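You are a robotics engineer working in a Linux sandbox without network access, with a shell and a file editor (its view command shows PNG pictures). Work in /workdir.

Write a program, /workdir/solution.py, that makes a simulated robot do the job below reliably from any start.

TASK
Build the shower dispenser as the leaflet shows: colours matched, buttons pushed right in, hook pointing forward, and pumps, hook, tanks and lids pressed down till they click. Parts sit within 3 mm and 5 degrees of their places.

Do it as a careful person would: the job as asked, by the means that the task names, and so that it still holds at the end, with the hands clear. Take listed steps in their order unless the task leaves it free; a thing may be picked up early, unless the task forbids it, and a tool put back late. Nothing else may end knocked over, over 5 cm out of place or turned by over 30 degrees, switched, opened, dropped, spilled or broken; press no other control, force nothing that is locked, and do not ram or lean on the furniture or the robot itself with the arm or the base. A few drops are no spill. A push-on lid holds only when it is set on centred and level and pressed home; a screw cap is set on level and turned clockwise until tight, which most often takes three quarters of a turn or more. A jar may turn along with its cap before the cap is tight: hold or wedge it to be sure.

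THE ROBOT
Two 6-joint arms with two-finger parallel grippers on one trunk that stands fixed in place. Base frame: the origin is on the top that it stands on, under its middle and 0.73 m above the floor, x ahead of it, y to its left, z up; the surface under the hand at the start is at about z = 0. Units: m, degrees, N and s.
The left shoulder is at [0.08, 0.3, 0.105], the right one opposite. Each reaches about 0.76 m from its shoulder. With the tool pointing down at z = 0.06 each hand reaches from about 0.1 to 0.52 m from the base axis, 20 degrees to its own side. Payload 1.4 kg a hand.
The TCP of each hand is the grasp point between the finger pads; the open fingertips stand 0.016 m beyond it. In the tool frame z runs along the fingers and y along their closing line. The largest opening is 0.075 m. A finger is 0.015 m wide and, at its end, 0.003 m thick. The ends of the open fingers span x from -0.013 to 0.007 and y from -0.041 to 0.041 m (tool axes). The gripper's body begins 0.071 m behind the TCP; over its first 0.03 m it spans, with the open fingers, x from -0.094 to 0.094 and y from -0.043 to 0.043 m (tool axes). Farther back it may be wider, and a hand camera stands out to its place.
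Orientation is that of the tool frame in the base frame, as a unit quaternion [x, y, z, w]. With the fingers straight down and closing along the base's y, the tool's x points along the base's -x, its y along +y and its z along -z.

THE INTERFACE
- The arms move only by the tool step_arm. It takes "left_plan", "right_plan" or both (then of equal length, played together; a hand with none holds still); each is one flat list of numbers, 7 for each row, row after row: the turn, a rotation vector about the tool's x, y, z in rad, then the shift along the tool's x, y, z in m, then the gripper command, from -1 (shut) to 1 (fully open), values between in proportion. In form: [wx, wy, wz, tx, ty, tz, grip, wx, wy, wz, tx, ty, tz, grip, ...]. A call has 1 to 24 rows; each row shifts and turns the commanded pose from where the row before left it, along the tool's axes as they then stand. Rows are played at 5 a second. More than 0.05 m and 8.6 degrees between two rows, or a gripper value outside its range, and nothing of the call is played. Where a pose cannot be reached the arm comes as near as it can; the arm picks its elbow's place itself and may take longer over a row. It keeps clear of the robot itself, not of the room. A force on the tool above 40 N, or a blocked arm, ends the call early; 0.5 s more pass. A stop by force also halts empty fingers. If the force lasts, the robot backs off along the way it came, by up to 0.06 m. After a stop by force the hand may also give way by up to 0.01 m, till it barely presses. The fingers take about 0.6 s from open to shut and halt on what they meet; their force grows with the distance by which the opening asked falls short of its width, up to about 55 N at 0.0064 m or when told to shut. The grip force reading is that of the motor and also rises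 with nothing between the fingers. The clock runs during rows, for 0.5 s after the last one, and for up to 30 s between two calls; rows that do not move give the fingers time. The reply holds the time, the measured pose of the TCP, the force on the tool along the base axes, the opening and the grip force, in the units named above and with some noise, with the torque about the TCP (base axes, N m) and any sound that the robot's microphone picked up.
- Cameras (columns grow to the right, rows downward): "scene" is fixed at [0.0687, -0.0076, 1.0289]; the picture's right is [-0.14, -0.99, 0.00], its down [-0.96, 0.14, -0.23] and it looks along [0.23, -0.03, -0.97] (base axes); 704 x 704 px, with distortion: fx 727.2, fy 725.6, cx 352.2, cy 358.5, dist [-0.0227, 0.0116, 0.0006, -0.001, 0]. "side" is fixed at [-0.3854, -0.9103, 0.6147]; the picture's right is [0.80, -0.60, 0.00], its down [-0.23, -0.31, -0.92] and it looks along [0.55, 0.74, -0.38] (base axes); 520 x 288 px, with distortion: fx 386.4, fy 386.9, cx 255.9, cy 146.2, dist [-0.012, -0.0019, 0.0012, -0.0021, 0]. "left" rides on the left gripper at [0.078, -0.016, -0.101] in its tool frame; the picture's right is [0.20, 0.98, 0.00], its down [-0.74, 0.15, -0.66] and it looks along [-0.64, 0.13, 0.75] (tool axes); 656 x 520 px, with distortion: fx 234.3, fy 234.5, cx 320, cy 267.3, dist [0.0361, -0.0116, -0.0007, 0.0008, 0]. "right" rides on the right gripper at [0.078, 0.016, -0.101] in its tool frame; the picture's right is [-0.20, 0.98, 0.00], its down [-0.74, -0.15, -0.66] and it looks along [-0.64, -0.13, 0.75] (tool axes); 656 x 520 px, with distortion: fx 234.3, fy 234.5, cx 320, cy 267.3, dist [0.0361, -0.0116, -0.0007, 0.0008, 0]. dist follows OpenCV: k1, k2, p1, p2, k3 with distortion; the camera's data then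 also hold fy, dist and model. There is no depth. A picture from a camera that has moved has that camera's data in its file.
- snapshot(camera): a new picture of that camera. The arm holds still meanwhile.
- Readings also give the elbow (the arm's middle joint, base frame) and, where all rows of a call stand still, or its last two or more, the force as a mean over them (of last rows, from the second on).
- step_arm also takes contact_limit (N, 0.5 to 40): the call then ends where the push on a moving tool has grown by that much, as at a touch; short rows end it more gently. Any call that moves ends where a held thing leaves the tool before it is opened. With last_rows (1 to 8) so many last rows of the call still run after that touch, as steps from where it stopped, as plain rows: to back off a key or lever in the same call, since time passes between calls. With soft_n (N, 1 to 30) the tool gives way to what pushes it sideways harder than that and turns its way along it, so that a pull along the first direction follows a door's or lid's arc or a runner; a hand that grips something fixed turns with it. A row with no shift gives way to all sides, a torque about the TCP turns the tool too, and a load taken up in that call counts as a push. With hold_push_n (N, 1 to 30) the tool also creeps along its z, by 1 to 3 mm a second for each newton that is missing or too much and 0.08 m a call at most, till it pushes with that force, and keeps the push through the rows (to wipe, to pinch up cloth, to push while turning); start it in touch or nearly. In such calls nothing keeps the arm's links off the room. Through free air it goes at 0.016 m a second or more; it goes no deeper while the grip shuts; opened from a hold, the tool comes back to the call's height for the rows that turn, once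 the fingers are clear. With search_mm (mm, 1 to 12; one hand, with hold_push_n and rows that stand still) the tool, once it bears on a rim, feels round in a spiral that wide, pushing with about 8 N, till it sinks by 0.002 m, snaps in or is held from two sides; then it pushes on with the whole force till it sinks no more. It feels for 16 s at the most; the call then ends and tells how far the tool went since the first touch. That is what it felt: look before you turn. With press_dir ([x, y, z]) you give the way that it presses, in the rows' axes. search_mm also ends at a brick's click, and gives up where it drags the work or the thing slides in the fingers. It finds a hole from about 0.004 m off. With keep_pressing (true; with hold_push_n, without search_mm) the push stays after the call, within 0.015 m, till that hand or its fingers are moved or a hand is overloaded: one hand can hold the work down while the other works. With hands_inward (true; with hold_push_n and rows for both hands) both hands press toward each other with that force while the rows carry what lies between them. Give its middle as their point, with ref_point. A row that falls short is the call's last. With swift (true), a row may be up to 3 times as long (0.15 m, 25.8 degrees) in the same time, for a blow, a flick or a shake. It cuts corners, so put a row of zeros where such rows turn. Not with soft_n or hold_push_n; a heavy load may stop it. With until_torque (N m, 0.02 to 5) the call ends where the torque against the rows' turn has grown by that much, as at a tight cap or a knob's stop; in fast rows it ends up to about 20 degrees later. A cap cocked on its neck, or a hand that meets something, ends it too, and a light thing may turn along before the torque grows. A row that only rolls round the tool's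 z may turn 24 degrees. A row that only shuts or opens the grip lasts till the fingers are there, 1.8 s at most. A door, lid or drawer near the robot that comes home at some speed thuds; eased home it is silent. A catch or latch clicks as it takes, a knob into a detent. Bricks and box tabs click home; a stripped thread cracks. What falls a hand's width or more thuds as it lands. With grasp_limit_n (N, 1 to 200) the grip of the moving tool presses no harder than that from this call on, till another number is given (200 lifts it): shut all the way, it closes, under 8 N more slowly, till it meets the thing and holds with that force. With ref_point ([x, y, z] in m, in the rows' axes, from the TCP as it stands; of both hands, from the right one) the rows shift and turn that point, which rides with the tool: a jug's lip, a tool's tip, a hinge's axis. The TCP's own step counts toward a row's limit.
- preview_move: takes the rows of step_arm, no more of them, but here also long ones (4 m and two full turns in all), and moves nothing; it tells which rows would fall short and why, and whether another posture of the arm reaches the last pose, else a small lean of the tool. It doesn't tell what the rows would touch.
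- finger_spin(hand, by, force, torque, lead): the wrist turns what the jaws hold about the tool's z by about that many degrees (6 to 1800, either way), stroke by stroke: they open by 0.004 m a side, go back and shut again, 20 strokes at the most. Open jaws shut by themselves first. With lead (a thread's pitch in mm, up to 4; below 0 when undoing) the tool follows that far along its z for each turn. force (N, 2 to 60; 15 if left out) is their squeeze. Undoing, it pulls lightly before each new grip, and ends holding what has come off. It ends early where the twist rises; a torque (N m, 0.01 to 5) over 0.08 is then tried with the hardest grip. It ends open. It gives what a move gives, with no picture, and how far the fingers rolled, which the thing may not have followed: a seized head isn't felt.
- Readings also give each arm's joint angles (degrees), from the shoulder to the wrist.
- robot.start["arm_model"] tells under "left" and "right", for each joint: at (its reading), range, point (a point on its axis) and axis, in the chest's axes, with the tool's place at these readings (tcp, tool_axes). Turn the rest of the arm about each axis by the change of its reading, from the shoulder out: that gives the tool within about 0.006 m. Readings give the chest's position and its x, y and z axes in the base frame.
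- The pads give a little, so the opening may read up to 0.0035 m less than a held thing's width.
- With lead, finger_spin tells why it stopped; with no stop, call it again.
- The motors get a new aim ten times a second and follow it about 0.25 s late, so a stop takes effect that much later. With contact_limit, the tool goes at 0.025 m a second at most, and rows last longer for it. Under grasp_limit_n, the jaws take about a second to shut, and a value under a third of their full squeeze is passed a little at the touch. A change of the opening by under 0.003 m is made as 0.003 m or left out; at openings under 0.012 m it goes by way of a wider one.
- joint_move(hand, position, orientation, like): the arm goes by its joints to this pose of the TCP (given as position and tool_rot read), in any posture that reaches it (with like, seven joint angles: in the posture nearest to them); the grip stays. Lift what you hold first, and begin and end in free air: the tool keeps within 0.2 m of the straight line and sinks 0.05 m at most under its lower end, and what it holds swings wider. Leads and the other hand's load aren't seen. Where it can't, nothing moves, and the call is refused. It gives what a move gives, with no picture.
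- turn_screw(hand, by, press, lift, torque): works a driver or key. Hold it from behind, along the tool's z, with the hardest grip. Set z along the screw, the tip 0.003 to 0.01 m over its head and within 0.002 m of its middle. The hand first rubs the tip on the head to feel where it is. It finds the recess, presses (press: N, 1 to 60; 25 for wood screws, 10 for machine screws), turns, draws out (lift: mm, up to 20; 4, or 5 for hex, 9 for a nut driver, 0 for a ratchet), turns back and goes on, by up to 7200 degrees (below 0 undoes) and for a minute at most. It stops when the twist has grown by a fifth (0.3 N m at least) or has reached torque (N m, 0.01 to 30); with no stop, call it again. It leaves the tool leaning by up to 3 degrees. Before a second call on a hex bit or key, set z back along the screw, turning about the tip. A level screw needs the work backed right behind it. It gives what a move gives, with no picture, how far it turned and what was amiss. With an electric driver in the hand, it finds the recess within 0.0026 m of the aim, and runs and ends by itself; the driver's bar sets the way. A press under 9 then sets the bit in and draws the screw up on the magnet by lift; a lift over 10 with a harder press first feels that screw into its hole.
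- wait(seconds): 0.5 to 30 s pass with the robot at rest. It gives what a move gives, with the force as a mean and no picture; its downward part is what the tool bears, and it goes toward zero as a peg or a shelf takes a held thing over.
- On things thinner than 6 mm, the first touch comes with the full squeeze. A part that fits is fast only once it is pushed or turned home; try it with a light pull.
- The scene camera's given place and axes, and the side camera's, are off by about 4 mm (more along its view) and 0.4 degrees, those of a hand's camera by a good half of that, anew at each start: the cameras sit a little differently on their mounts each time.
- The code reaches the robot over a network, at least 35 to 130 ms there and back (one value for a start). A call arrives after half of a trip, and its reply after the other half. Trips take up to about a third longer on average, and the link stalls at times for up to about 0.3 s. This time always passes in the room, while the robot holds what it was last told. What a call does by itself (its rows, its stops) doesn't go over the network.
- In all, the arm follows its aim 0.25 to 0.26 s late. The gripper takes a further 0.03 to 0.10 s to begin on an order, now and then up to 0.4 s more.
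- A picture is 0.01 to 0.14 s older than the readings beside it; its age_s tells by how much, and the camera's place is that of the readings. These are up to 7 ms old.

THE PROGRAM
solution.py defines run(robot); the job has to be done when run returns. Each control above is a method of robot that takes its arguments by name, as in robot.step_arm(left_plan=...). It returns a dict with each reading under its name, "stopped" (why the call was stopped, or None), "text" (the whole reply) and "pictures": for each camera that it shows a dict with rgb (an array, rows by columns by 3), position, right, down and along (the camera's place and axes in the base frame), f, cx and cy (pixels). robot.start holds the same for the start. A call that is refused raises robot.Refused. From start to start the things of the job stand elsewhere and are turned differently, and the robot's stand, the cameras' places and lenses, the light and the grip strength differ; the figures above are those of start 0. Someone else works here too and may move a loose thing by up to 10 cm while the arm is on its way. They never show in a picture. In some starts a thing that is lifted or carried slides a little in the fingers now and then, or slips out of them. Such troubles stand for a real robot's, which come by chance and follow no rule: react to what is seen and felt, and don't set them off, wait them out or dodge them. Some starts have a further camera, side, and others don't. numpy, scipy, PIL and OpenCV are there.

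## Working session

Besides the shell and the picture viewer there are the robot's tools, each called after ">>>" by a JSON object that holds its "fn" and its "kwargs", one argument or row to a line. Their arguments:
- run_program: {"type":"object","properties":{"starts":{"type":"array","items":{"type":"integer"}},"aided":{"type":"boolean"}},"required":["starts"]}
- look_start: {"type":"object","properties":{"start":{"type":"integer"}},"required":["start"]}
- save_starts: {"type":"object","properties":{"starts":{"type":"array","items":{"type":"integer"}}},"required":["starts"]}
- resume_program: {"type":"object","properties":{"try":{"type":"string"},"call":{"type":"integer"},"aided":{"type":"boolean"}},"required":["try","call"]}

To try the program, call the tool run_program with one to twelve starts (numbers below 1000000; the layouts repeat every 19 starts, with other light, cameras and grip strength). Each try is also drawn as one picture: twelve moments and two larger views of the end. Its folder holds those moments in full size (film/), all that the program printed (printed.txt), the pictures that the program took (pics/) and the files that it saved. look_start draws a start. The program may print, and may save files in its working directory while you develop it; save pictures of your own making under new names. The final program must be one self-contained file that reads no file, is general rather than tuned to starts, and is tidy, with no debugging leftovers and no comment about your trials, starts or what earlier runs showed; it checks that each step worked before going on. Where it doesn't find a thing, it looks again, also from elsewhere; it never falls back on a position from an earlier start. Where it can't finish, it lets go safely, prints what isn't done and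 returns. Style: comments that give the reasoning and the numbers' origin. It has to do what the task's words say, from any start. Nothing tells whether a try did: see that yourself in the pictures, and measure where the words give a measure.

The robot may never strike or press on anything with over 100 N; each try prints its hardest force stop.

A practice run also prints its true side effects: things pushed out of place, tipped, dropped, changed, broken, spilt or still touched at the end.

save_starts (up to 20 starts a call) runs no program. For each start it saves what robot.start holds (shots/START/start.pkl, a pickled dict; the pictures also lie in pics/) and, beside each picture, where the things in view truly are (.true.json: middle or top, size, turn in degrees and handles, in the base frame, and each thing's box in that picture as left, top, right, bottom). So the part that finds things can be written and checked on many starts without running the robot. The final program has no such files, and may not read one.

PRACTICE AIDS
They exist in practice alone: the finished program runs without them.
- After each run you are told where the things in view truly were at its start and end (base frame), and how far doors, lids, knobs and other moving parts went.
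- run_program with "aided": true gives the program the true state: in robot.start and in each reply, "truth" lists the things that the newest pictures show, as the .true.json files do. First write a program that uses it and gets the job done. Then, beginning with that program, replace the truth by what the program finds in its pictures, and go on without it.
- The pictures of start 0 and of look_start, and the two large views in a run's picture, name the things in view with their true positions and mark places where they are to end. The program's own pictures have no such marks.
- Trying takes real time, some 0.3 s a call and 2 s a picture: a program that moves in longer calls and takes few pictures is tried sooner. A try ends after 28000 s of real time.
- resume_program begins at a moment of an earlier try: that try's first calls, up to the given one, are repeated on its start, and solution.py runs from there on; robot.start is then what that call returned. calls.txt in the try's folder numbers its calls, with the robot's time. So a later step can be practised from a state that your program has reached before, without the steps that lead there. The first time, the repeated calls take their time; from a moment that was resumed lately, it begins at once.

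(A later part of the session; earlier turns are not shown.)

```bash
cd /workdir && ls runs && wc -l src/*.py dev/*.py
```

```text
002_start0
003_start0
004_start0
005_start1
005_start14
005_start6
006_start1
006_start14
006_start6
007_start19
007_start21
008_start21
009_start21
010_start21
011_start21
012_start19
012_start21
   164 src/a_geometry.py
   193 src/b_shapes.py
   253 src/c_vision.py
    98 src/d_space.py
   104 src/e_kit.py
   209 src/f_bench.py
   226 src/g_arm.py
   193 src/h_plan.py
   384 src/i_job.py
     4 dev/build.py
    15 dev/cam0.py
    27 dev/det.py
   101 dev/fit0.py
   104 dev/kin0.py
    16 dev/load.py
    21 dev/looks.py
     8 dev/mont.py
    43 dev/rec.py
     8 dev/replay.py
    45 dev/rob1.py
    12 dev/t1.py
    10 dev/t10.py
    14 dev/t11.py
     7 dev/t12.py
     8 dev/t13.py
    28 dev/t14.py
    22 dev/t15.py
    50 dev/t16.py
    20 dev/t17.py
    13 dev/t18.py
    15 dev/t19.py
    35 dev/t2.py
    16 dev/t20.py
    28 dev/t21.py
     7 dev/t22.py
    27 dev/t23.py
    11 dev/t24.py
    24 dev/t25.py
    27 dev/t26.py
    15 dev/t27.py
     9 dev/t28.py
    16 dev/t3.py
    15 dev/t4.py
    48 dev/t5.py
    49 dev/t5b.py
    24 dev/t6.py
    13 dev/t7.py
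    16 dev/t8.py
    51 dev/t9.py
    71 dev/trace.py
     7 dev/x1.py
    34 dev/x2.py
    37 dev/x3.py
    37 dev/x4.py
     4 dev/x5.py
  3036 total
```

```bash
cd /workdir && cat src/i_job.py
```

```text
# --------------------------------------------------------------------------
# The job.
# --------------------------------------------------------------------------

SURE = 0.5  # the body scores 0.6 to 0.9 where it is truly found


class Job:
    def __init__(self, robot):
        self.robot, self.bench, self.rng = robot, Bench(), np.random.default_rng(0)
        self.arms = [Arm(robot, hand) for hand in SIDE]
        self.scene = given_pose(robot.start["pictures"]["scene"])

    # ----- Getting about

    def boxes(self, arm, *without):
        return self.bench.obstacles(*without) + [one for other in self.arms if other is not arm
                                                 for one in other.outline()]

    def move(self, arm, goal, extra=()):
        boxes, load = self.boxes(arm) + list(extra), arm.load()
        for _ in range(3):
            way = route(arm.wanted, goal, lambda q: arm.gaps(q, arm.opening, boxes, load).min(-1), self.rng)
            if way is not None:
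                return arm.travel(way[1:])
        raise Trouble(f"the {arm.hand} arm finds no free way")

    def clear_start(self):
        """The fingers may start round the top of a standing tank: first straight up."""
        for arm in self.arms:
            lifts = arm.solve(shift(np.arange(0, 0.05, 0.005)[:, None] * Z) @ arm.tool())
            arm.follow(lifts[limit_gap(lifts) >= min(limit_gap(arm.q), DEG) - 1e-6])
            arm.travel([READY, arm.parked])

    def viewpoints(self, arm, target, count, extra=()):
        """Postures, unlike each other, that show a point to the hand's camera from 15 to 28 cm."""
        draws = self.rng.normal(size=(8000, 7))
        along = unit(draws[:, :3] * [0.6, 0.6, 0.2] + [0.4, 0, -1])
        right = unit(np.cross(along, draws[:, 3:6]))
        eye = target - along * self.rng.uniform(0.15, 0.28, (len(draws), 1))
        # The fingers fill the picture's lower half, so the point is put above the middle.
        cameras = rigid(np.stack([right, np.cross(along, right), along], -1), eye) @ about(X, -0.3 + 0.08 * draws[:, 6])
        q = arm.solve(cameras @ inverse(arm.mount))
        q = q[limit_gap(q) > 8 * DEG]
        q = q[arm.gaps(q, arm.opening, self.boxes(arm) + list(extra), arm.load()).min(-1) > 0.03]
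        if not len(q):
            return []
        chosen = [q[length(q - np.median(q, 0)).argmin()]]
        while len(chosen) < count:
            chosen.append(q[length((q[:, None] - chosen) * LEVER).min(1).argmax()])
        return chosen

    # ----- Looking

    def picture(self, camera):
        return self.robot.snapshot(camera=camera)["pictures"][camera]

    @staticmethod
    def hold_view(arm, view, tool):
        """Put a hand's view at a pose of its tool, with the fingers and their load in the way."""
        view.pose, view.solids = tool @ arm.mount, placed(finger_shape(arm.gap), tool)
        if arm.part is not None:
            view.solids += placed(arm.part.shape, tool @ inverse(arm.grasp), 3 * MM)

    def register(self, arm, view):
        """Correct what is known of an arm's errors by the bench in its camera's view."""
        sigma, best = arm.uncertainty(), None
        near = np.clip(1.5 * sigma, spread(0.5, 2), spread(1.5, 6))  # how far one fit reaches
        for attempt in range(40 if (sigma > near).any() else 6):
            errors = self.rng.multivariate_normal(np.zeros(15), arm.doubt) * min(attempt / 4, 1)
            tool = arm.tool() @ twist(arm.slopes() @ errors + near * self.rng.normal(size=6) * (attempt > 0))
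            self.hold_view(arm, view, tool)
            found = self.bench.locate(view, near, tool)
            if found.count > 40 and (best is None or found.merit > best[0].merit):
                best = found, self.bench.body @ inverse(found.pose) @ tool
            if best is not None and best[0].score > SURE + 0.15:
                break
        good = best is not None and best[0].score > SURE
        if good:
            self.hold_view(arm, view, best[1])
            found = self.bench.locate(view, spread(0.5, 2), best[1])
            arm.learn(self.bench.body @ inverse(found.pose) @ best[1], found.weight)
        self.hold_view(arm, view, arm.tool())
        return good

    def look(self, arm):
        view = View(self.picture(arm.hand), arm.mount)
        self.register(arm, view)
        if arm.part is not None:
            self.find_in_hand(arm, view)
        return view

    def find_in_hand(self, arm, view):
        """Between flat pads a part can only slide, and turn about the closing line."""
        tool, solids = arm.tool(), self.bench.solids()
        view.solids = placed(finger_shape(arm.gap), tool)
        guess, pads = tool @ inverse(arm.grasp), tool @ shift(PAD * Z)
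        best = fit([view], arm.part.shape, guess, spread([0.7, 2.5, 0.7], [1.2, 0.4, 1.2]), pads, solids)
        if best.score < SURE + 0.1:  # it may have slipped
            slipped = pads @ twist(spread([0, 15, 0], [7, 0, 7]) * self.rng.normal(size=(12, 6))) @ inverse(pads)
            found = max((fit([view], arm.part.shape, one @ guess, spread([1, 8, 1], [4, 0.4, 4]), pads, solids)
                         for one in slipped), key=lambda one: one.merit)
            if found.score > max(best.score + 0.15, FOUND) and found.merit > best.merit:
                best = found
        self.debug = best
        if best.score > 0.35:
            arm.grasp = inverse(best.pose) @ tool
        self.hold_view(arm, view, tool)

    def calibrate(self, arm):
        """Find the camera's place by the fingers, then the arm's errors by the body."""
        # Until then the hand may be 3 cm off, so it stays above the tallest part.
        aloft, good = [box([100, -900, 0], [900, 900, 125])], 0
        mount, fingers = arm.mount, []
        for q in self.viewpoints(arm, self.bench.body[:3, 3] + 0.05 * Z, 8, aloft):
            self.move(arm, q, aloft)
            picture = self.picture(arm.hand)
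            fingers.append(View(picture, mount))
            found = fit(fingers, finger_shape(arm.gap), np.eye(4), spread(0.25, [1.7, 1.7, 3]), mount)
            arm.mount = inverse(found.pose) @ mount
            good += self.register(arm, View(picture, mount))
            if good == 4:
                return self.move(arm, arm.parked, aloft)
        raise Trouble(f"the {arm.hand} camera does not find the dispenser body")

    def scene_view(self):
        return View(self.picture("scene"), self.scene)

    def begin(self):
        self.clear_start()
        for _ in range(3):
            view = self.scene_view()
            if self.bench.find_body(view):
                break
        else:
            raise Trouble("the dispenser body is not to be seen")
        # The body, standing level on the table, fixes the frame that all else is measured in.
        found = self.bench.locate(view, spread(0.5, [5, 5, 8]), view.pose)
        self.scene = view.pose = self.bench.body @ inverse(found.pose) @ view.pose
        self.bench.find_surroundings(view)
        for arm in self.arms:
            self.calibrate(arm)

    def park(self, but=None):
        for arm in self.arms:
            if arm is not but and not arm.is_parked():
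                self.move(arm, arm.parked)

    def survey(self):
        self.park()
        self.bench.review(self.scene_view(), False)

    # ----- Taking and putting

    def hover(self, arm, station, tool, load=NO_LOAD):
        """A pose over another in which the arm has room to come and go."""
        poses = shift((station.clear(tool) + np.arange(0, 0.1, 0.01)[:, None]) * station.out) @ tool
        q = arm.solve(poses)
        within = np.minimum.accumulate(limit_gap(q)) > 2 * DEG
        within[0] = True
        room = arm.gaps(q[within], arm.opening, station.boxes, load).min(-1)
        return poses[np.minimum(room, 20 * MM).argmax()]

    @staticmethod
    @contextlib.contextmanager
    def way_out(arm, *poses):
        """At close quarters, trouble first takes the hand back by these poses."""
        try:
            yield
        except Trouble:
            with contextlib.suppress(Trouble):
                arm.ease()
                if arm.part is None and arm.opening == 0 and arm.gap > 3 * MM:
                    arm.set_fingers(arm.gap + OPENING)
                for pose in poses:
                    arm.glide(pose, 5 * MM)
            raise

    def fetch(self, plan):
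        """Bring a hand over the part, look again, and plan again until the hand is in place."""
        part, arm = plan.part, None
        for _ in range(5):
            cost, chosen, tool, number, here = plan.pick(near=arm)
            if not np.isfinite(cost):
                raise Trouble(f"there is no way to take the {part.name}")
            width, off = part.kind.widths[number], inverse(chosen.tool()) @ tool
            if chosen is arm and across(off[:3, 3], arm.tool()[2, :3]) < 15 * MM \
                    and length(untwist(off)[:3]) < 15 * DEG:
                break
            arm = chosen
            self.park(but=arm)
            arm.opening = here.opening(arm, tool, width)
            self.move(arm, arm.solve(self.hover(arm, here, tool)))
            if part in self.bench.review(self.look(arm), True):
                part.pose = None
                raise Trouble(f"the {part.name} is not where it was")
        else:
            raise Trouble(f"the {part.name} looks different each time")

        arm.opening = here.opening(arm, tool, width)
        with self.way_out(arm, shift(here.clear(tool) * Z) @ tool):
            arm.settle(shift((here.clear(tool) - 15 * MM) * Z) @ tool, 15 * MM * Z, Z, PAD * Z, 1.3 * MM)
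            arm.glide(tool, 6 * MM)
            miss = untwist(inverse(tool) @ arm.tool())
            arm.set_fingers(0)
            if not -5 * MM < arm.gap - width < 2 * MM:
                raise Trouble(f"the fingers did not close on the {part.name}")
            # The pads centre and square the part, so only the rest of the miss stays.
            arm.grasp = inverse(part.pose) @ tool @ twist(miss * [0, 1, 0, 1, 0, 1])
            arm.part, arm.width, part.held, part.pose = part, width, True, None
            arm.glide(self.hover(arm, here, tool, arm.load()))
        self.look(arm)
        return arm

    def deliver(self, plan, arm):
        """Take the held part to its next station, planned anew if it has shifted on the way."""
        for _ in range(3):
            station, pose = plan.place(arm)
            grasp = arm.grasp
            if station.seat is None:
                self.move(arm, arm.solve(self.hover(arm, station, pose @ grasp, arm.load())))
            else:
                self.move(arm, arm.solve(shift(station.lead[-1]) @ pose @ grasp))
            self.look(arm)
            far, turn = apart(grasp, arm.grasp)
            if far < 3 * MM and turn < 5 * DEG:
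                break
        (self.set_down if station.seat is None else self.insert)(arm, station, pose)
        return station

    def let_go(self, arm, station):
        part, tool = arm.part, arm.tool()
        part.pose, part.held, arm.part = tool @ inverse(arm.grasp), False, None
        arm.set_fingers(arm.width + OPENING)
        arm.opening = station.opening(arm, tool, arm.width)
        arm.glide(self.hover(arm, station, tool), 6 * MM)

    def set_down(self, arm, station, pose):
        part, tool = arm.part, pose @ arm.grasp
        with self.way_out(arm, shift(station.clear(tool) * Z) @ tool):
            arm.glide(shift(8 * MM * Z) @ tool)
            arm.glide(shift(-2 * MM * Z) @ tool, 3 * MM)
            self.let_go(arm, station)
        part.pose = pose

    def insert(self, arm, station, pose):
        """Peck at the seat until the part sinks in: line it up, go in lightly, else lift it off."""
        part, kind, out = arm.part, arm.part.kind, station.out
        clearance = kind.carried + 3 * MM
        back = 14 * MM * unit(station.lead[0] - out * clearance)
        side = np.cross(out, station.seat[:3, 1])
        with self.way_out(arm, *(shift(np.vstack([out * clearance, station.lead])) @ pose @ arm.grasp)):
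            for lead in station.lead[-2::-1]:
                arm.glide(shift(lead) @ pose @ arm.grasp)
            for peck in range(9):
                # Should the camera mislead, later pecks go round its aim, 137 degrees apart.
                nudge = spin(out * peck * 137 * DEG)[:3, :3] @ side * 0.4 * kind.slack * max(peck - 1, 0) ** 0.5
                goal = shift(nudge) @ pose
                for _ in range(3):
                    gate = shift(out * clearance) @ goal @ arm.grasp
                    nose = carry(inverse(arm.grasp), kind.nose[None])[0]
                    arm.settle(gate, back, out, nose, 0.4 * kind.slack)
                    self.look(arm)
                    if arm.aside(shift(out * clearance) @ goal @ arm.grasp, out, nose) < 0.6 * kind.slack:
                        break
                if self.sink(arm, station, goal @ arm.grasp, nose):
                    part.seat = station.seat
                    return self.let_go(arm, station)
                arm.glide(shift(out * clearance) @ goal @ arm.grasp, 4 * MM)
            raise Trouble(f"the {part.name} does not go into its seat")

    def sink(self, arm, station, goal, nose):
        """Go in with a few newtons. Tells whether the part is more than half as deep as was meant."""
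        def short():
            end = carry(arm.tool() @ inverse(arm.grasp), kind.nose[None]) - carry(station.pose, kind.nose[None])
            return end[0] @ station.out

        kind = arm.part.kind
        arm.glide(goal, 2.5 * MM)
        for force in (4, 7):
            if short() > 2 * MM:
                arm.bear(goal, -station.out, nose, -force * station.out)
        arm.ease()
        self.look(arm)
        return short() < 0.5 * kind.carried

    # ----- Pressing home

    def measure(self, part, view):
        """By how much a part stands proud of its seat. Raises if it is not in there."""
        kind, out = part.kind, -part.seat[:3, :3] @ part.kind.way
        sigma = spread(1.5, 0.6 + 3 * abs(kind.way))
        found = max((fit([view], part.shape, shift(out * proud) @ part.seat, sigma, solids=self.bench.solids(part))
                     for proud in np.arange(0, kind.travel, 5 * MM)), key=lambda one: one.merit)
        self.debug = found
        if found.score < 0.35:
            part.seat = part.pose = None
            raise Trouble(f"the {part.name} is not in its seat")
        part.pose = found.pose
        return (found.pose[:3, 3] - part.seat[:3, 3]) @ out

    def best_push(self, part, seat):
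        """An arm that is out already is worth something."""
        return min((Push(arm, part.kind, seat, self.bench.obstacles(part)) for arm in self.arms),
                   key=lambda push: push.cost + 0.5 * push.arm.is_parked())

    def press(self, part):
        """Push harder step by step until the part clicks."""
        push = self.best_push(part, part.seat)
        if not np.isfinite(push.cost):
            raise Trouble(f"there is no room to press the {part.name}")
        arm, back = push.arm, -15 * MM * push.way
        self.park(but=arm)
        arm.opening = push.gap + 5 * MM * (push.gap > 0)
        self.move(arm, arm.solve(push.before(push.rise)))
        proud = max(self.measure(part, self.look(arm)), 0)
        clicks = arm.clicks
        with self.way_out(arm, push.before(push.rise)):
            arm.settle(push.before(push.rise - 18 * MM if push.width else proud + 5 * MM),
                       back, push.way, push.point, 1.2 * MM)
            if push.width:
                arm.glide(push.before(proud), 5 * MM)
                arm.set_fingers(0)
            arm.glide(push.tool, 3 * MM)
            for force in np.linspace(6, HARDEST, 6):
                if arm.clicks == clicks:
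                    arm.bear(push.tool, push.way, push.point, force * push.direction)
            arm.ease()
            if push.width:
                arm.set_fingers(push.gap)
            arm.glide(push.before(push.rise), 6 * MM)
        proud = self.measure(part, self.look(arm))
        if arm.clicks == clicks and proud > 1.5 * MM:
            raise Trouble(f"the {part.name} did not go home")
        part.home, part.pose = True, part.seat

    # ----- The order of work

    def advance(self, waiting):
        """Bring one of the parts of the present step nearer to being home."""
        seated = [part for part in waiting if part.seat is not None]
        if seated:
            seated[0].attempts += 1
            return self.press(seated[0])
        self.survey()
        plans = [Plan(self.bench, self.arms, part) for part in waiting if part.pose is not None]
        if not plans:
            raise Trouble("missing")
        plan = min(plans, key=lambda plan: plan.pick()[0] + plan.part.attempts)
        plan.part.attempts += 1
        for _ in range(4):
            if self.deliver(plan, self.fetch(plan)).seat is not None:
                break
            plan = Plan(self.bench, self.arms, plan.part)

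    def recover(self):
        """Empty the hands: what has slipped out is looked for anew, what is held is laid down."""
        for arm in self.arms:
            part = arm.part
            if part is not None and arm.gap < arm.width - 6 * MM:
                arm.part, part.held = None, False
            elif part is not None:
                self.look(arm)
                self.deliver(Plan(self.bench, self.arms, part, keep_free=[]), arm)

    def work(self):
        self.begin()
        setbacks = 0
        for kind in STEPS:
            while waiting := [part for part in self.bench.parts if part.kind is kind and not part.home]:
                try:
                    self.recover()
                    self.advance(waiting)
                except Trouble as trouble:
                    setbacks += 1
                    if setbacks > 6:
                        raise
                    self.report(trouble)
        self.park()

    def report(self, trouble):
        print(f"Setback: {trouble}.")
```

```bash
cd /workdir && cat src/g_arm.py
```

```text
# --------------------------------------------------------------------------
# Driving an arm whose joints have friction and whose readings are off.
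# --------------------------------------------------------------------------

READY = np.array([0, -10, 75, 75, 0, 0]) * DEG
PLAY = np.array([0.25, 0.6, 0.5, 0.6, 0.55, 0.38]) * DEG  # friction stops a joint so far short
BACKLASH = np.array([0.17, 0, 0, 0, 0, 0]) * DEG          # the base trails its motor by this
# What the readings may be off by: each joint, the base's place, and each joint
# once more for the part that changes with the posture.
ERRORS = np.r_[np.array([2, 2, 2, 3, 3, 4]) * DEG, np.array([9, 9, 3]) * MM, np.full(6, 0.25 * DEG)]
SQUEEZE = 60  # N; in a lighter grip the parts swivel at a touch
UPPER_ARM_BOX = box([-45, -45, -30], [45, 45, 264])


class Trouble(Exception):
    """A step went wrong: the job looks again and plans anew."""


class Arm:
    """Joint angles q are those of the readings; poses are true ones, in the bench's frame."""

    def __init__(self, robot, hand):
        self.robot, self.hand = robot, hand
        self.stand = np.array([0.06, 0.3 * SIDE[hand], 0.105])
        self.parked = READY + [100 * DEG * SIDE[hand], 0, 0, 0, 0, 0]
        self.clicks = 0
        self.take(robot.start)
        self.mount = inverse(forward(self.stand, self.q)) @ given_pose(robot.start["pictures"][hand])
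        self.errors, self.doubt, self.seen_at = np.zeros(15), np.diag(ERRORS ** 2), self.q
        self.aim, self.wanted = self.q.copy(), self.q.copy()  # as commanded, and as meant
        self.way, self.play, self.sag = np.zeros(6), PLAY.copy(), np.zeros(6)
        self.opening = FULL_GAP
        # What it holds, how wide that is, and the tool's pose in that part's frame.
        self.part, self.width, self.grasp = None, None, None

    # ----- Where it is

    def take(self, reply):
        def read(name):
            return reply[f"{self.hand}_{name}"]
        turn = Rotation.from_quat(read("tool_rot")).as_matrix()
        self.q = solve(self.stand, rigid(turn, read("position")))
        self.gap, self.force = read("finger_gap"), np.array(read("wrist_force"))
        self.clicks += "click" in reply["text"]

    @property
    def base(self):
        return self.stand + self.errors[6:9]

    @property
    def offset(self):
        return self.errors[:6] + self.errors[9:]

    def tool(self):
        return forward(self.base, self.q + self.offset - BACKLASH * self.way)

    def solve(self, poses):
        return solve(self.base, poses) - self.offset

    def is_parked(self):
        return abs(self.wanted - self.parked).max() < DEG

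    def load(self):
        """The balls of what it holds, in the tool frame."""
        if self.part is None:
            return NO_LOAD
        balls = self.part.kind.balls
        return np.c_[carry(inverse(self.grasp), balls[:, :3]), balls[:, 3]]

    def gaps(self, q, gap, boxes, load=NO_LOAD):
        """Between the arm, with a load, and each box; last, its own upper arm."""
        points, radii = arm_balls(self.base, q + self.offset, gap, load)
        front = len(HAND_BALLS) + len(load)
        upper = links(self.base, q + self.offset)[0]
        own = box_gaps(carry(inverse(upper), points[..., :front, :]), radii[:front], [UPPER_ARM_BOX])
        return np.concatenate([box_gaps(points, radii, boxes), own], -1)

    def outline(self):
        """Boxes round this arm, for the other one to keep clear of."""
        upper, fore, _, tool = links(self.base, self.q + self.offset)
        return [box([-50, -50, -40], [50, 50, 310], upper), box([-50, -50, 0], [50, 50, 330], fore),
                box([-100, -60, -210], [100, 60, 20], tool)]

    # ----- Learning its errors (a Kalman filter)

    def slopes(self):
        """The tool's twist for a change of each error."""
        joints = jacobian(self.q + self.offset)
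        return np.hstack([joints, np.vstack([np.zeros((3, 3)), self.tool()[:3, :3].T]), joints])

    def uncertainty(self):
        """Of the tool's pose. What was learnt of another posture fades within some 25 degrees."""
        keep = np.r_[np.ones(9), np.full(6, np.exp(-length(self.q - self.seen_at) / (25 * DEG)))]
        self.errors, self.seen_at = self.errors * keep, self.q
        self.doubt = self.doubt * np.outer(keep, keep) + np.diag((1 - keep ** 2) * ERRORS ** 2)
        return np.sqrt(np.diag(self.slopes() @ self.doubt @ self.slopes().T))

    def learn(self, tool, weight):
        """Take in where a picture puts the tool."""
        # Edge samples err alike, so the fit is half as sure as it reckons.
        noise = 4 * np.linalg.inv(weight + np.diag(spread(20, 100) ** -2.0)) + np.diag(spread(0.03, 0.1) ** 2)
        before = self.errors
        for _ in range(3):
            slopes = self.slopes()
            gain = self.doubt @ slopes.T @ np.linalg.inv(slopes @ self.doubt @ slopes.T + noise)
            miss = untwist(inverse(self.tool()) @ tool) + slopes @ (self.errors - before)
            self.errors = before + gain @ miss
        self.doubt = self.doubt - gain @ slopes @ self.doubt

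    # ----- Moving

    def send(self, aims, **options):
        """Play commanded joint angles as rows."""
        chain = [self.aim]
        for aim in aims:  # rows may be 0.05 m and 8.6 degrees long
            far, turn = apart(forward(self.stand, chain[-1]), forward(self.stand, aim))
            chain += list(np.linspace(chain[-1], aim, int(max(far / 0.046, turn / (8 * DEG))) + 2)[1:])
        poses = forward(self.stand, chain)
        rows = np.c_[untwist(inverse(poses[:-1]) @ poses[1:]),
                     np.full(len(chain) - 1, 2 * self.opening / FULL_GAP - 1)]
        for first in range(0, len(rows), 24):
            plan = {f"{self.hand}_plan": rows[first:first + 24].ravel().tolist()}
            reply = self.robot.step_arm(**plan, **options)
            self.take(reply)
            self.aim = chain[min(first + 24, len(rows))]
            if reply["stopped"] or "out of reach" in reply["text"]:
                self.rest()
                raise Trouble(f"the {self.hand} arm was stopped: {reply['stopped'] or 'out of reach'}")

    def rest(self):
        """Aim where the arm stands. Rows are relative, so only joint_move can make sure of that."""
        self.aim, self.wanted, self.sag = self.q.copy(), self.q.copy(), np.zeros(6)
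        pose = forward(self.stand, self.q)
        with contextlib.suppress(self.robot.Refused):
            self.take(self.robot.joint_move(hand=self.hand, position=pose[:3, 3].tolist(),
                                            orientation=Rotation.from_matrix(pose[:3, :3]).as_quat().tolist()))

    def follow(self, path):
        """Lead each joint by its play, the way it is going, so that it keeps to the path."""
        aims = []
        for q in list(path) + [path[-1]]:
            self.way = np.clip(self.way + (q - self.wanted) / (0.15 * DEG), -1, 1)
            self.wanted = q
            aims.append(q + self.sag + self.way * (self.play + BACKLASH))
        self.send(aims)

    def shortfall(self):
        """Of each joint after a move through free air, from which its play is learnt."""
        miss = self.wanted + BACKLASH * self.way - self.q
        if abs(miss).max() > 3 * DEG:
            raise Trouble(f"the {self.hand} arm is held up")
        self.play = np.clip(self.play + 0.12 * miss * self.way, PLAY / 2, PLAY * 2.5)
        return miss

    def travel(self, waypoints):
        """Straight in the joints, halting at each corner, as the arm lags by a row or more."""
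        path, self.sag = [], np.zeros(6)
        for a, b in zip([self.wanted, *waypoints], waypoints):
            poses = forward(self.stand, np.linspace(a, b, 11))
            far, turn = apart(poses[:-1], poses[1:])
            count = int(10 * max(far.max() / 0.03, turn.max() / (6.5 * DEG))) + 3
            share = np.linspace(0, 1, count + 1)[1:, None]
            path += list(a + (b - a) * (share + share ** 2 * (3 - 2 * share)) / 2) + [b]
        self.follow(path)
        self.shortfall()

    def aimed(self):
        return forward(self.base, self.wanted + self.offset)

    def line(self, start, goal, step):
        """Joint angles along a straight move of the tool."""
        six = untwist(inverse(start) @ goal)
        count = int(max(length(six[3:]) / step, length(six[:3]) / (3 * DEG))) + 1
        path = self.solve(start @ twist(np.linspace(0, 1, count + 1)[:, None] * six))
        if limit_gap(path).min() < -1.5 * DEG:
            raise Trouble(f"the {self.hand} arm cannot reach along a straight move")
        return path

    def glide(self, goal, step=8 * MM):
        self.follow(self.line(self.aimed(), goal, step)[1:])

    def aside(self, goal, axis, point):
        """By how much a point of the tool is beside its place, seen along an axis."""
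        return across((carry(self.tool(), point[None]) - carry(goal, point[None]))[0], axis)

    def settle(self, goal, back, axis, point, within):
        """Come to a pose from `back` of it, again and again until a point is well in line.

        A joint at rest sticks and then jumps, so small corrections fail. A run-up that
        takes every joint the same way each time ends within some 0.7 mm, and can be aimed.
        """
        for tries in range(8):
            path = self.line(shift(back) @ goal, goal, 5 * MM)
            last = path[-1] - path[-2]
            way = np.where(abs(last) > 0.1 * DEG, np.sign(last), np.where(self.way < 0, -1, 1))
            lazy = abs(path[-1] - path[0]) < 0.7 * DEG
            start = np.where(lazy, path[-1] - 0.7 * DEG * way, path[0])
            lead_in = self.line(self.aimed(), shift(back) @ goal, 8 * MM)
            self.follow([*lead_in[1:-1], start, start, *np.where(lazy, path[-1], path)])
            self.sag += self.shortfall() / (1.5 + tries / 2)
            if self.aside(goal, axis, point) < within * (1 + tries / 8):
                break

    def bear(self, goal, way, point, force):
        """Push with a point of the tool, from as far as it has got on its line to a goal.

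        A command set deeper would bend the soft wrist and push sideways. Leading each
        joint by its share of the load keeps the tool straight and the force true.
        """
        reached = (self.tool()[:3, 3] - goal[:3, 3]) @ way
        self.wanted = self.line(self.aimed(), shift(way * (reached + MM)) @ goal, 1)[-1]
        lead = leads(self.wanted + self.offset, point, force)
        aim = self.wanted + self.sag + lead * min(1, MOST_LEAD / abs(lead).max())
        self.send([*np.linspace(self.aim, aim, 4)[1:], aim, aim])

    def ease(self):
        """Take the push off where the tool stands."""
        self.wanted, self.sag = self.q.copy(), np.zeros(6)
        self.send(np.linspace(self.aim, self.wanted, 4)[1:])

    def set_fingers(self, gap):
        """With a limit, even one above their full force, the fingers shut gently."""
        self.opening = np.clip(gap, 0, FULL_GAP)
        self.send([self.aim] * (5 if gap else 8), grasp_limit_n=SQUEEZE)
```

```bash
cd /workdir && cat src/h_plan.py src/e_kit.py
```

```text
# --------------------------------------------------------------------------
# Planning: which hand takes a part how, and whether it is set down on the way.
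# --------------------------------------------------------------------------

OPENING = 7 * MM  # the least by which the fingers open beyond a part
REGRASP = 1.5     # the cost of setting a part down; a plain, roomy grasp costs about 0.3
HARDEST = 36      # N; friction takes a tenth of it, and the robot stops at 40
TIPS = block([-7, -3, 16], [6, 3, 16]) * MM  # corners of the shut fingers' end


def effort(arm, tools, path, gap, boxes):
    """What it costs to take each tool pose through shifts (steps x poses x 3); inf if it can't be."""
    q = arm.solve(shift(path) @ tools)
    margin, cost = limit_gap(q).min(0), np.full(len(tools), np.inf)
    ok = margin > 2 * DEG
    if ok.any():
        gaps = arm.gaps(q[:, ok], np.broadcast_to(gap, ok.shape)[ok], boxes).min(0)
        # The ground's height is surer than the places of things, so it may come nearer.
        ground, things = gaps[:, :2].min(1), gaps[:, 2:].min(1)
        lean = np.arccos(np.clip(-tools[ok, 2, 2], -1, 1))
        total = (2 * np.exp(-margin[ok] / (6 * DEG)) + 0.6 * (lean / (60 * DEG)) ** 2
                 + 1.5 * np.exp(-abs(ground) / (2 * MM)) + 3 * np.exp(-abs(things) / (3 * MM)))
        cost[ok] = np.where(np.minimum(ground, things) > 0.3 * MM, total, np.inf)
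    return cost


def nearby(boxes, point):
    """The ground, and the boxes that a hand at this point, or its arm, could touch."""
    gaps = box_gaps(point[None], 0, boxes)
    return [one for k, (one, gap) in enumerate(zip(boxes, gaps))
            if k < 2 or gap < 0.16 or box_corners(*one)[:, 2].max() > 0.09]


class Station:
    """A pose in which a part is taken up or let go: on the ground, or part way into a seat."""

    def __init__(self, kind, pose, boxes, seated=False):
        self.kind, self.seat, self.pose = kind, None, pose
        self.out, self.lead = Z, np.zeros((0, 3))
        self.ahead = 0  # the cost that is still to come after it
        if seated:
            self.seat, self.out = pose, -pose[:3, :3] @ kind.way
            self.pose = shift(self.out * (kind.travel - kind.carried)) @ pose
            self.lead = self.out * kind.carried + kind.lead @ pose[:3, :3].T
        self.boxes = nearby(boxes, pose[:3, 3])

    def clear(self, tools):
        """How far a tool must draw back for its fingertips to be 25 mm clear of the part."""
        top = max((box_corners(self.pose @ pose, half) @ self.out).max() for pose, half in self.kind.boxes)
        return np.maximum(top - (carry(tools, TIPS) @ self.out).min(-1) + 25 * MM, 35 * MM)

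    def options(self, arm, grasps, widths):
        """Tool poses and their costs, for each grasp and each twin of the part's pose."""
        tools = self.pose @ self.kind.twins @ grasps[:, None]
        # No finger gets under a part, so the fingers close within 20 degrees of level.
        some = (abs(tools[..., 2, 1]) < 0.35) & (tools[..., 2, 2] < 0.1)
        cost = np.full(some.shape, np.inf)
        if some.any():
            back = np.linspace(0, self.clear(tools[some]), 4)[..., None] * self.out
            path = np.vstack([back, self.lead[:, None] + 0 * back[:1]])
            gap = np.broadcast_to(widths[:, None] + OPENING, some.shape)[some]
            cost[some] = effort(arm, tools[some], path, gap, self.boxes)
        if self.seat is not None:
            # A camera is least sure along its line of sight, so that should run the way in.
            sight = unit((tools @ arm.mount)[..., :3, 3] - self.pose[:3, 3])
            cost += (between(sight, self.out) / (60 * DEG)) ** 2 * 2.2 * MM / self.kind.slack
        return tools, cost

    def costs(self, arms):
        """For each arm and each of the kind's grasps."""
        return np.array([self.options(arm, self.kind.grasps, self.kind.widths)[1].min(1) for arm in arms])

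    def opening(self, arm, tool, width):
        """The gap that leaves the fingers as much room inside as outside, up to 12 mm."""
        q = arm.solve(shift(np.linspace(0, self.clear(tool), 4)[:, None] * self.out) @ tool)
        gaps = np.minimum(width + np.arange(OPENING, 25 * MM, MM), FULL_GAP)
        outside = arm.gaps(q[:, None] + np.zeros((len(gaps), 6)), gaps, self.boxes)
        sound = outside[..., :2].min((0, 2)) > outside[:, 0, :2].min() - 0.5 * MM
        return gaps[(np.minimum(outside[..., 2:].min((0, 2)), (gaps - width) / 2) * sound).argmax()]


class Plan:
    """The cheapest ways for a part to its seat, straight or by free places on the board.

    Given boxes to keep free, the part is only to be laid aside, anywhere outside them.
    """

    def __init__(self, bench, arms, part, keep_free=None):
        self.bench, self.arms, self.part, self.kind = bench, arms, part, part.kind
        self.boxes, self.stages = bench.obstacles(part), []
        if keep_free is None:
            self.goals = [Station(self.kind, seat, self.boxes, True) for seat in bench.seats(part)]
        else:
            self.goals = [Station(self.kind, pose, self.boxes)
                          for pose in self.places(keep_free, self.kind.rests[:self.kind.usual])]
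        if not self.goals:
            raise Trouble(f"there is no place for the {part.name}")
        # For each arm and grasp, the cost from holding the part to having it at a goal.
        self.held = np.min([goal.costs(arms) for goal in self.goals], 0)

    def places(self, keep_free, rests):
        """Poses in which the part may lie on the board, at the eight roomiest spots."""
        boxes, balls = self.boxes[2:] + keep_free, self.kind.balls
        grid = np.mgrid[-110:125:10, -320:350:10, 20:21].reshape(3, -1).T
        edge = np.minimum(grid - BOARD[0], BOARD[1] - grid)[:, :2].min(1) * MM
        spots = carry(self.bench.body, grid * MM)
        room = np.minimum(box_gaps(spots[:, None], 0, boxes).min(-1), edge + 20 * MM)
        for _ in range(8):
            spot = spots[room.argmax()]
            room[length(spots - spot) < 0.09] = 0
            for rest, period in rests:
                for pose in shift([*spot[:2], BOARD_TOP * MM]) @ self.kind.lying(rest, period, 30):
                    middles = carry(pose, balls[:, :3])
                    if self.bench.height(middles).all() and box_gaps(middles, balls[:, 3], boxes).min() > 8 * MM:
                        yield pose

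    def widen(self):
        """Also allow for setting the part down, up to three times."""
        if self.stages:
            return
        self.stages = [Station(self.kind, pose, self.boxes) for pose in self.places([], self.kind.rests)]
        costs = np.array([stage.costs(self.arms) for stage in self.stages]).reshape(-1, *self.held.shape)
        for _ in range(3):
            ahead = REGRASP + (costs + self.kind.costs + self.held).min((1, 2))
            self.held = np.minimum(self.held, (costs + ahead[:, None, None]).min(0, initial=np.inf))
        for stage, cost in zip(self.stages, ahead):
            stage.ahead = cost

    def pick(self, near=None):
        """The best way to take the part: cost, arm, tool pose, grasp number and station."""
        here = Station(self.kind, self.part.pose, self.bench.obstacles(self.part))
        tools, costs = (np.array(column) for column in zip(*[
            here.options(arm, self.kind.grasps, self.kind.widths) for arm in self.arms]))
        if near is not None:  # a hand that is there already is worth something
            turn = apart(near.tool(), tools[self.arms.index(near)])[1]
            costs[self.arms.index(near)] -= 0.6 * (turn < 15 * DEG)
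        if (costs.min(2) + self.held).min() > REGRASP + 1:
            self.widen()
        costs = costs + (self.kind.costs + self.held)[..., None]
        best = np.unravel_index(costs.argmin(), costs.shape)
        return costs[best], self.arms[best[0]], tools[best], best[1], here

    def place(self, arm):
        """Where the part goes, as it truly lies in the hand: a station and the part's pose there."""
        for _ in range(2):
            choices = [(station, station.options(arm, arm.grasp[None], np.array([arm.width]))[1][0])
                       for station in self.goals + self.stages]
            station, costs = min(choices, key=lambda one: one[1].min() + min(one[0].ahead, 50))
            if np.isfinite(costs.min()):
                return station, station.pose @ self.kind.twins[costs.argmin()]
            self.widen()
        raise Trouble(f"there is no place for the {self.part.name}")


class Push:
    """The best pose of an arm at the end of pushing a part home, and the point that pushes."""

    def __init__(self, arm, kind, seat, boxes):
        self.arm, self.way = arm, seat[:3, :3] @ kind.way
        # The body stands loose in its jig. A push on a button that slants down by over
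        # 11 degrees passes under the jig's back lip, and does not tip the body over it.
        self.direction = unit(self.way - 0.27 * Z)
        self.width = 2 * kind.half[0] if kind is TANK else 0
        if self.width:  # a tank is open above, so it is pushed by its walls
            tools = (seat @ kind.twins[:, None] @ kind.grasps).reshape(-1, 4, 4)
            tools = tools[(tools[:, 2, 2] < -0.5) & (tools[:, 2, 3] > seat[2, 3] + 15 * MM)]
            spot, slant, self.gap = seat[:3, 3], 0, self.width + OPENING
            self.rise = (spot[2] + kind.half[2] - tools[:, 2, 3].min()) + 30 * MM
        else:
            yaw, lean, roll = np.mgrid[0:360:20, 0:75:5, 0:360:30].reshape(3, -1) * DEG
            tools = about(Z, yaw) @ about(Y, np.pi - lean) @ about(Z, roll - yaw)
            tools = tools[between(tools[:, :3, 2], self.way) < 58 * DEG]
            spot, slant, self.gap = carry(seat, -kind.nose[None])[0], between(tools[:, :3, 2], self.way), 0
            self.rise = kind.travel - kind.carried + 25 * MM
            # The corner or edge of the tips that leads is put on the spot.
            corners = carry(tools, TIPS)
            depth = corners @ self.way
            weight = np.exp((depth - depth.max(1, keepdims=True)) / (0.7 * MM))
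            leading = (corners * weight[..., None]).sum(1) / weight.sum(1, keepdims=True)
            tools = shift(spot - leading - self.way * (depth.max(1) - leading @ self.way)[:, None]) @ tools
        path = np.linspace(-self.rise, 0, 4)[:, None, None] * self.way + np.zeros((len(tools), 3))
        cost = effort(arm, tools, path, self.gap, nearby(boxes, spot)) + (slant / (50 * DEG)) ** 2
        points, ok = carry(inverse(tools), spot[None])[:, 0], np.isfinite(cost)
        if ok.any():
            q = arm.solve(tools[ok])
            lead = leads(q + arm.offset, points[ok], self.direction * (15 if kind is BUTTON else HARDEST))
            cost[ok] += 2 * (abs(lead).max(1) / MOST_LEAD) ** 3 + 3 * (limit_gap(q + lead) < 0)
        self.cost, self.tool, self.point = cost.min(), tools[cost.argmin()], points[cost.argmin()]

    def before(self, distance):
        return shift(-distance * self.way) @ self.tool


# --------------------------------------------------------------------------
# The kit: how each kind of part can lie, can be held, and goes in.
# --------------------------------------------------------------------------

PAD = 10 * MM  # the spot of the pads that is put on a part, along the tool's z
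UPRIGHT, ON_BACK, UPSIDE_DOWN = about(Y, np.array([0, 90, 180]) * DEG)
ON_LEFT, ON_RIGHT = about(X, np.array([-90, 90]) * DEG)


class Kind:
    """Lengths are given in mm, and turns in degrees.

    boxes:  corners of the boxes that the part fills, its main one first
    twins:  the turns that leave it the same
    rests:  how it can lie, each with the turn about z after which that repeats
    usual:  how many of these, from the first, it is usually found in
    grips:  closing axis, point between the pads, and a cost for being less good
    seat:   its middle when home, in the body's frame, with y counted from its column
    way:    the direction in which it goes in
    travel: how far it goes in
    carried: how much of that it goes in the fingers
    lead:   the points by which it comes, counted back from where it enters
    slack:  how far beside its seat the play and the chamfers still guide it in
    """

    def __init__(self, name, shape, boxes, twins, rests, usual, grips, seat, way, travel, carried, lead, slack):
        self.name, self.shape, self.twins, self.rests, self.usual = name, shape, twins, rests, usual
        self.boxes = [box(*corners) for corners in boxes]
        self.half, self.way = self.boxes[0][1], way
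        self.seat, self.lead = np.multiply(seat, MM), np.multiply(lead, MM)
        self.travel, self.carried, self.slack = travel * MM, carried * MM, slack * MM
        self.nose = way * (abs(way) @ self.half)  # the middle of the end that goes in first
        self.balls = np.vstack([self.fill(*one) for one in self.boxes])
        holds, known = [], np.zeros((0, 4, 4))
        for axis, point, cost in grips:
            facing = rigid(np.array([np.cross(axis, np.roll(axis, 1)), axis, np.roll(axis, 1)]).T)
            width = 2 * self.half @ abs(axis)
            for angle in np.arange(0, 360, 10) * DEG:
                grasp = shift(np.multiply(point, MM)) @ facing @ about(Y, angle) @ shift(-PAD * Z)
                gaps = box_gaps(carry(grasp, hand_points(width + 2 * MM)), HAND_BALLS[:, 3], self.boxes)
                if gaps.min() > 0.5 * MM and (abs(known - grasp).max((1, 2)) > 1e-4).all():
                    holds.append((grasp, width, cost))
                    known = np.vstack([known, twins @ grasp])
        self.grasps, self.widths, self.costs = (np.array(column) for column in zip(*holds))

    @staticmethod
    def fill(pose, half):
        """Balls that fill a box."""
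        count = np.ceil(half / (14 * MM))
        middles = np.array(list(itertools.product(*((2 * np.arange(n) + 1) / n - 1 for n in count))))
        return np.c_[carry(pose, middles * half), np.full(len(middles), 0.85 * length(half / count))]

    def lying(self, rest, period, step):
        """It rests this way at the origin, turned in steps."""
        height = self.half @ abs(rest[2, :3])
        return shift(height * Z) @ about(Z, np.arange(0, period, step) * DEG) @ rest


def turns(count):
    return about(Z, np.arange(count) * 2 * np.pi / count)


PUMP = Kind("pump", lambda _: pump_shape(), [([-12, -12, -23], [12, 12, 23])], turns(24),
            rests=[(ON_BACK, 360), (UPRIGHT, 1)], usual=2,
            grips=[(X, (0, 0, 0), 0), (Z, (0, 0, 0), 0.5), (-Z, (0, 0, 0), 0.5)],
            seat=(HOLE_X, 0, 55), way=-Z, travel=30, carried=10, lead=[(0, 0, 25)], slack=2)
BUTTON = Kind("button", button_shape, [([-19, -18, -11], [19, 18, 11])],
              spin(np.pi * np.array([0 * X, X, Y, Z])),
              rests=[(UPRIGHT, 180), (ON_BACK, 180), (ON_LEFT, 180)], usual=1,
              grips=[(Y, (-7, 0, 0), 0), (X, (0, 0, 0), 0), (Z, (0, 0, 0), 0.1)],
              seat=(-33.5, 0, WINDOW_Z), way=X, travel=26, carried=10, lead=[(-25, 0, 0), (-28, 0, 15)], slack=1.7)
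HOOK = Kind("hook", lambda _: hook_shape(),
            [([-12, -8, -22], [12, 8, 22]), ([-33, -3, 9], [-12, 3, 15]), ([-37, -3, 9], [-28, 3, 25])],
            turns(1), rests=[(ON_LEFT, 360), (ON_RIGHT, 360), (UPRIGHT, 360), (ON_BACK, 360)], usual=3,
            grips=[(way * axis, point, cost) for way in (1, -1) for axis, point, cost in
                   ((Y, (0, 0, 8), 0), (X, (0, 3, -3), 0.1), (X, (0, -3, -3), 0.1), (Z, (2, 0, 0), 0.2))],
            seat=(SLOT[0], SLOT[1], 58), way=-Z, travel=26, carried=8, lead=[(0, 0, 25)], slack=1.5)
TANK = Kind("tank", tank_shape, [([-27, -27, -47.5], [27, 27, 47.5])], turns(4),
            rests=[(ON_BACK, 360), (UPRIGHT, 90), (UPSIDE_DOWN, 90)], usual=2,
            grips=[(X, (0, 0, z), cost) for z, cost in ((-28, 0.2), (-8, 0.05), (12, 0), (32, 0.05))],
            seat=(HOLE_X, 0, DECK + 47.5), way=-Z, travel=16, carried=16, lead=[(-12, 0, 8), (-65, 0, 12)], slack=4)
LID = Kind("lid", lid_shape, [([-27, -27, -9], [27, 27, 9])], turns(4),
           rests=[(UPRIGHT, 90)], usual=1,
           grips=[(X, (0, 0, 6), 0)],
           seat=(HOLE_X, 0, DECK + 98), way=-Z, travel=6, carried=4, lead=[(0, 0, 22)], slack=2.3)
STEPS = (PUMP, BUTTON, HOOK, TANK, LID)  # the leaflet's order; its step 1 stands in the jig


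class Part:
    def __init__(self, kind, colour=None):
        self.kind, self.colour, self.shape = kind, colour, kind.shape(colour)
        self.name = f"{colour} {kind.name}" if colour else kind.name
        self.pose = None     # None while it is held or not found
        self.seat = None     # the seat that it has been put into
        self.home = self.held = False
        self.attempts = 0

    def boxes(self):
        return [(self.pose @ pose, half) for pose, half in self.kind.boxes]

    def corners(self):
        return carry(self.pose, self.shape.corners)
```

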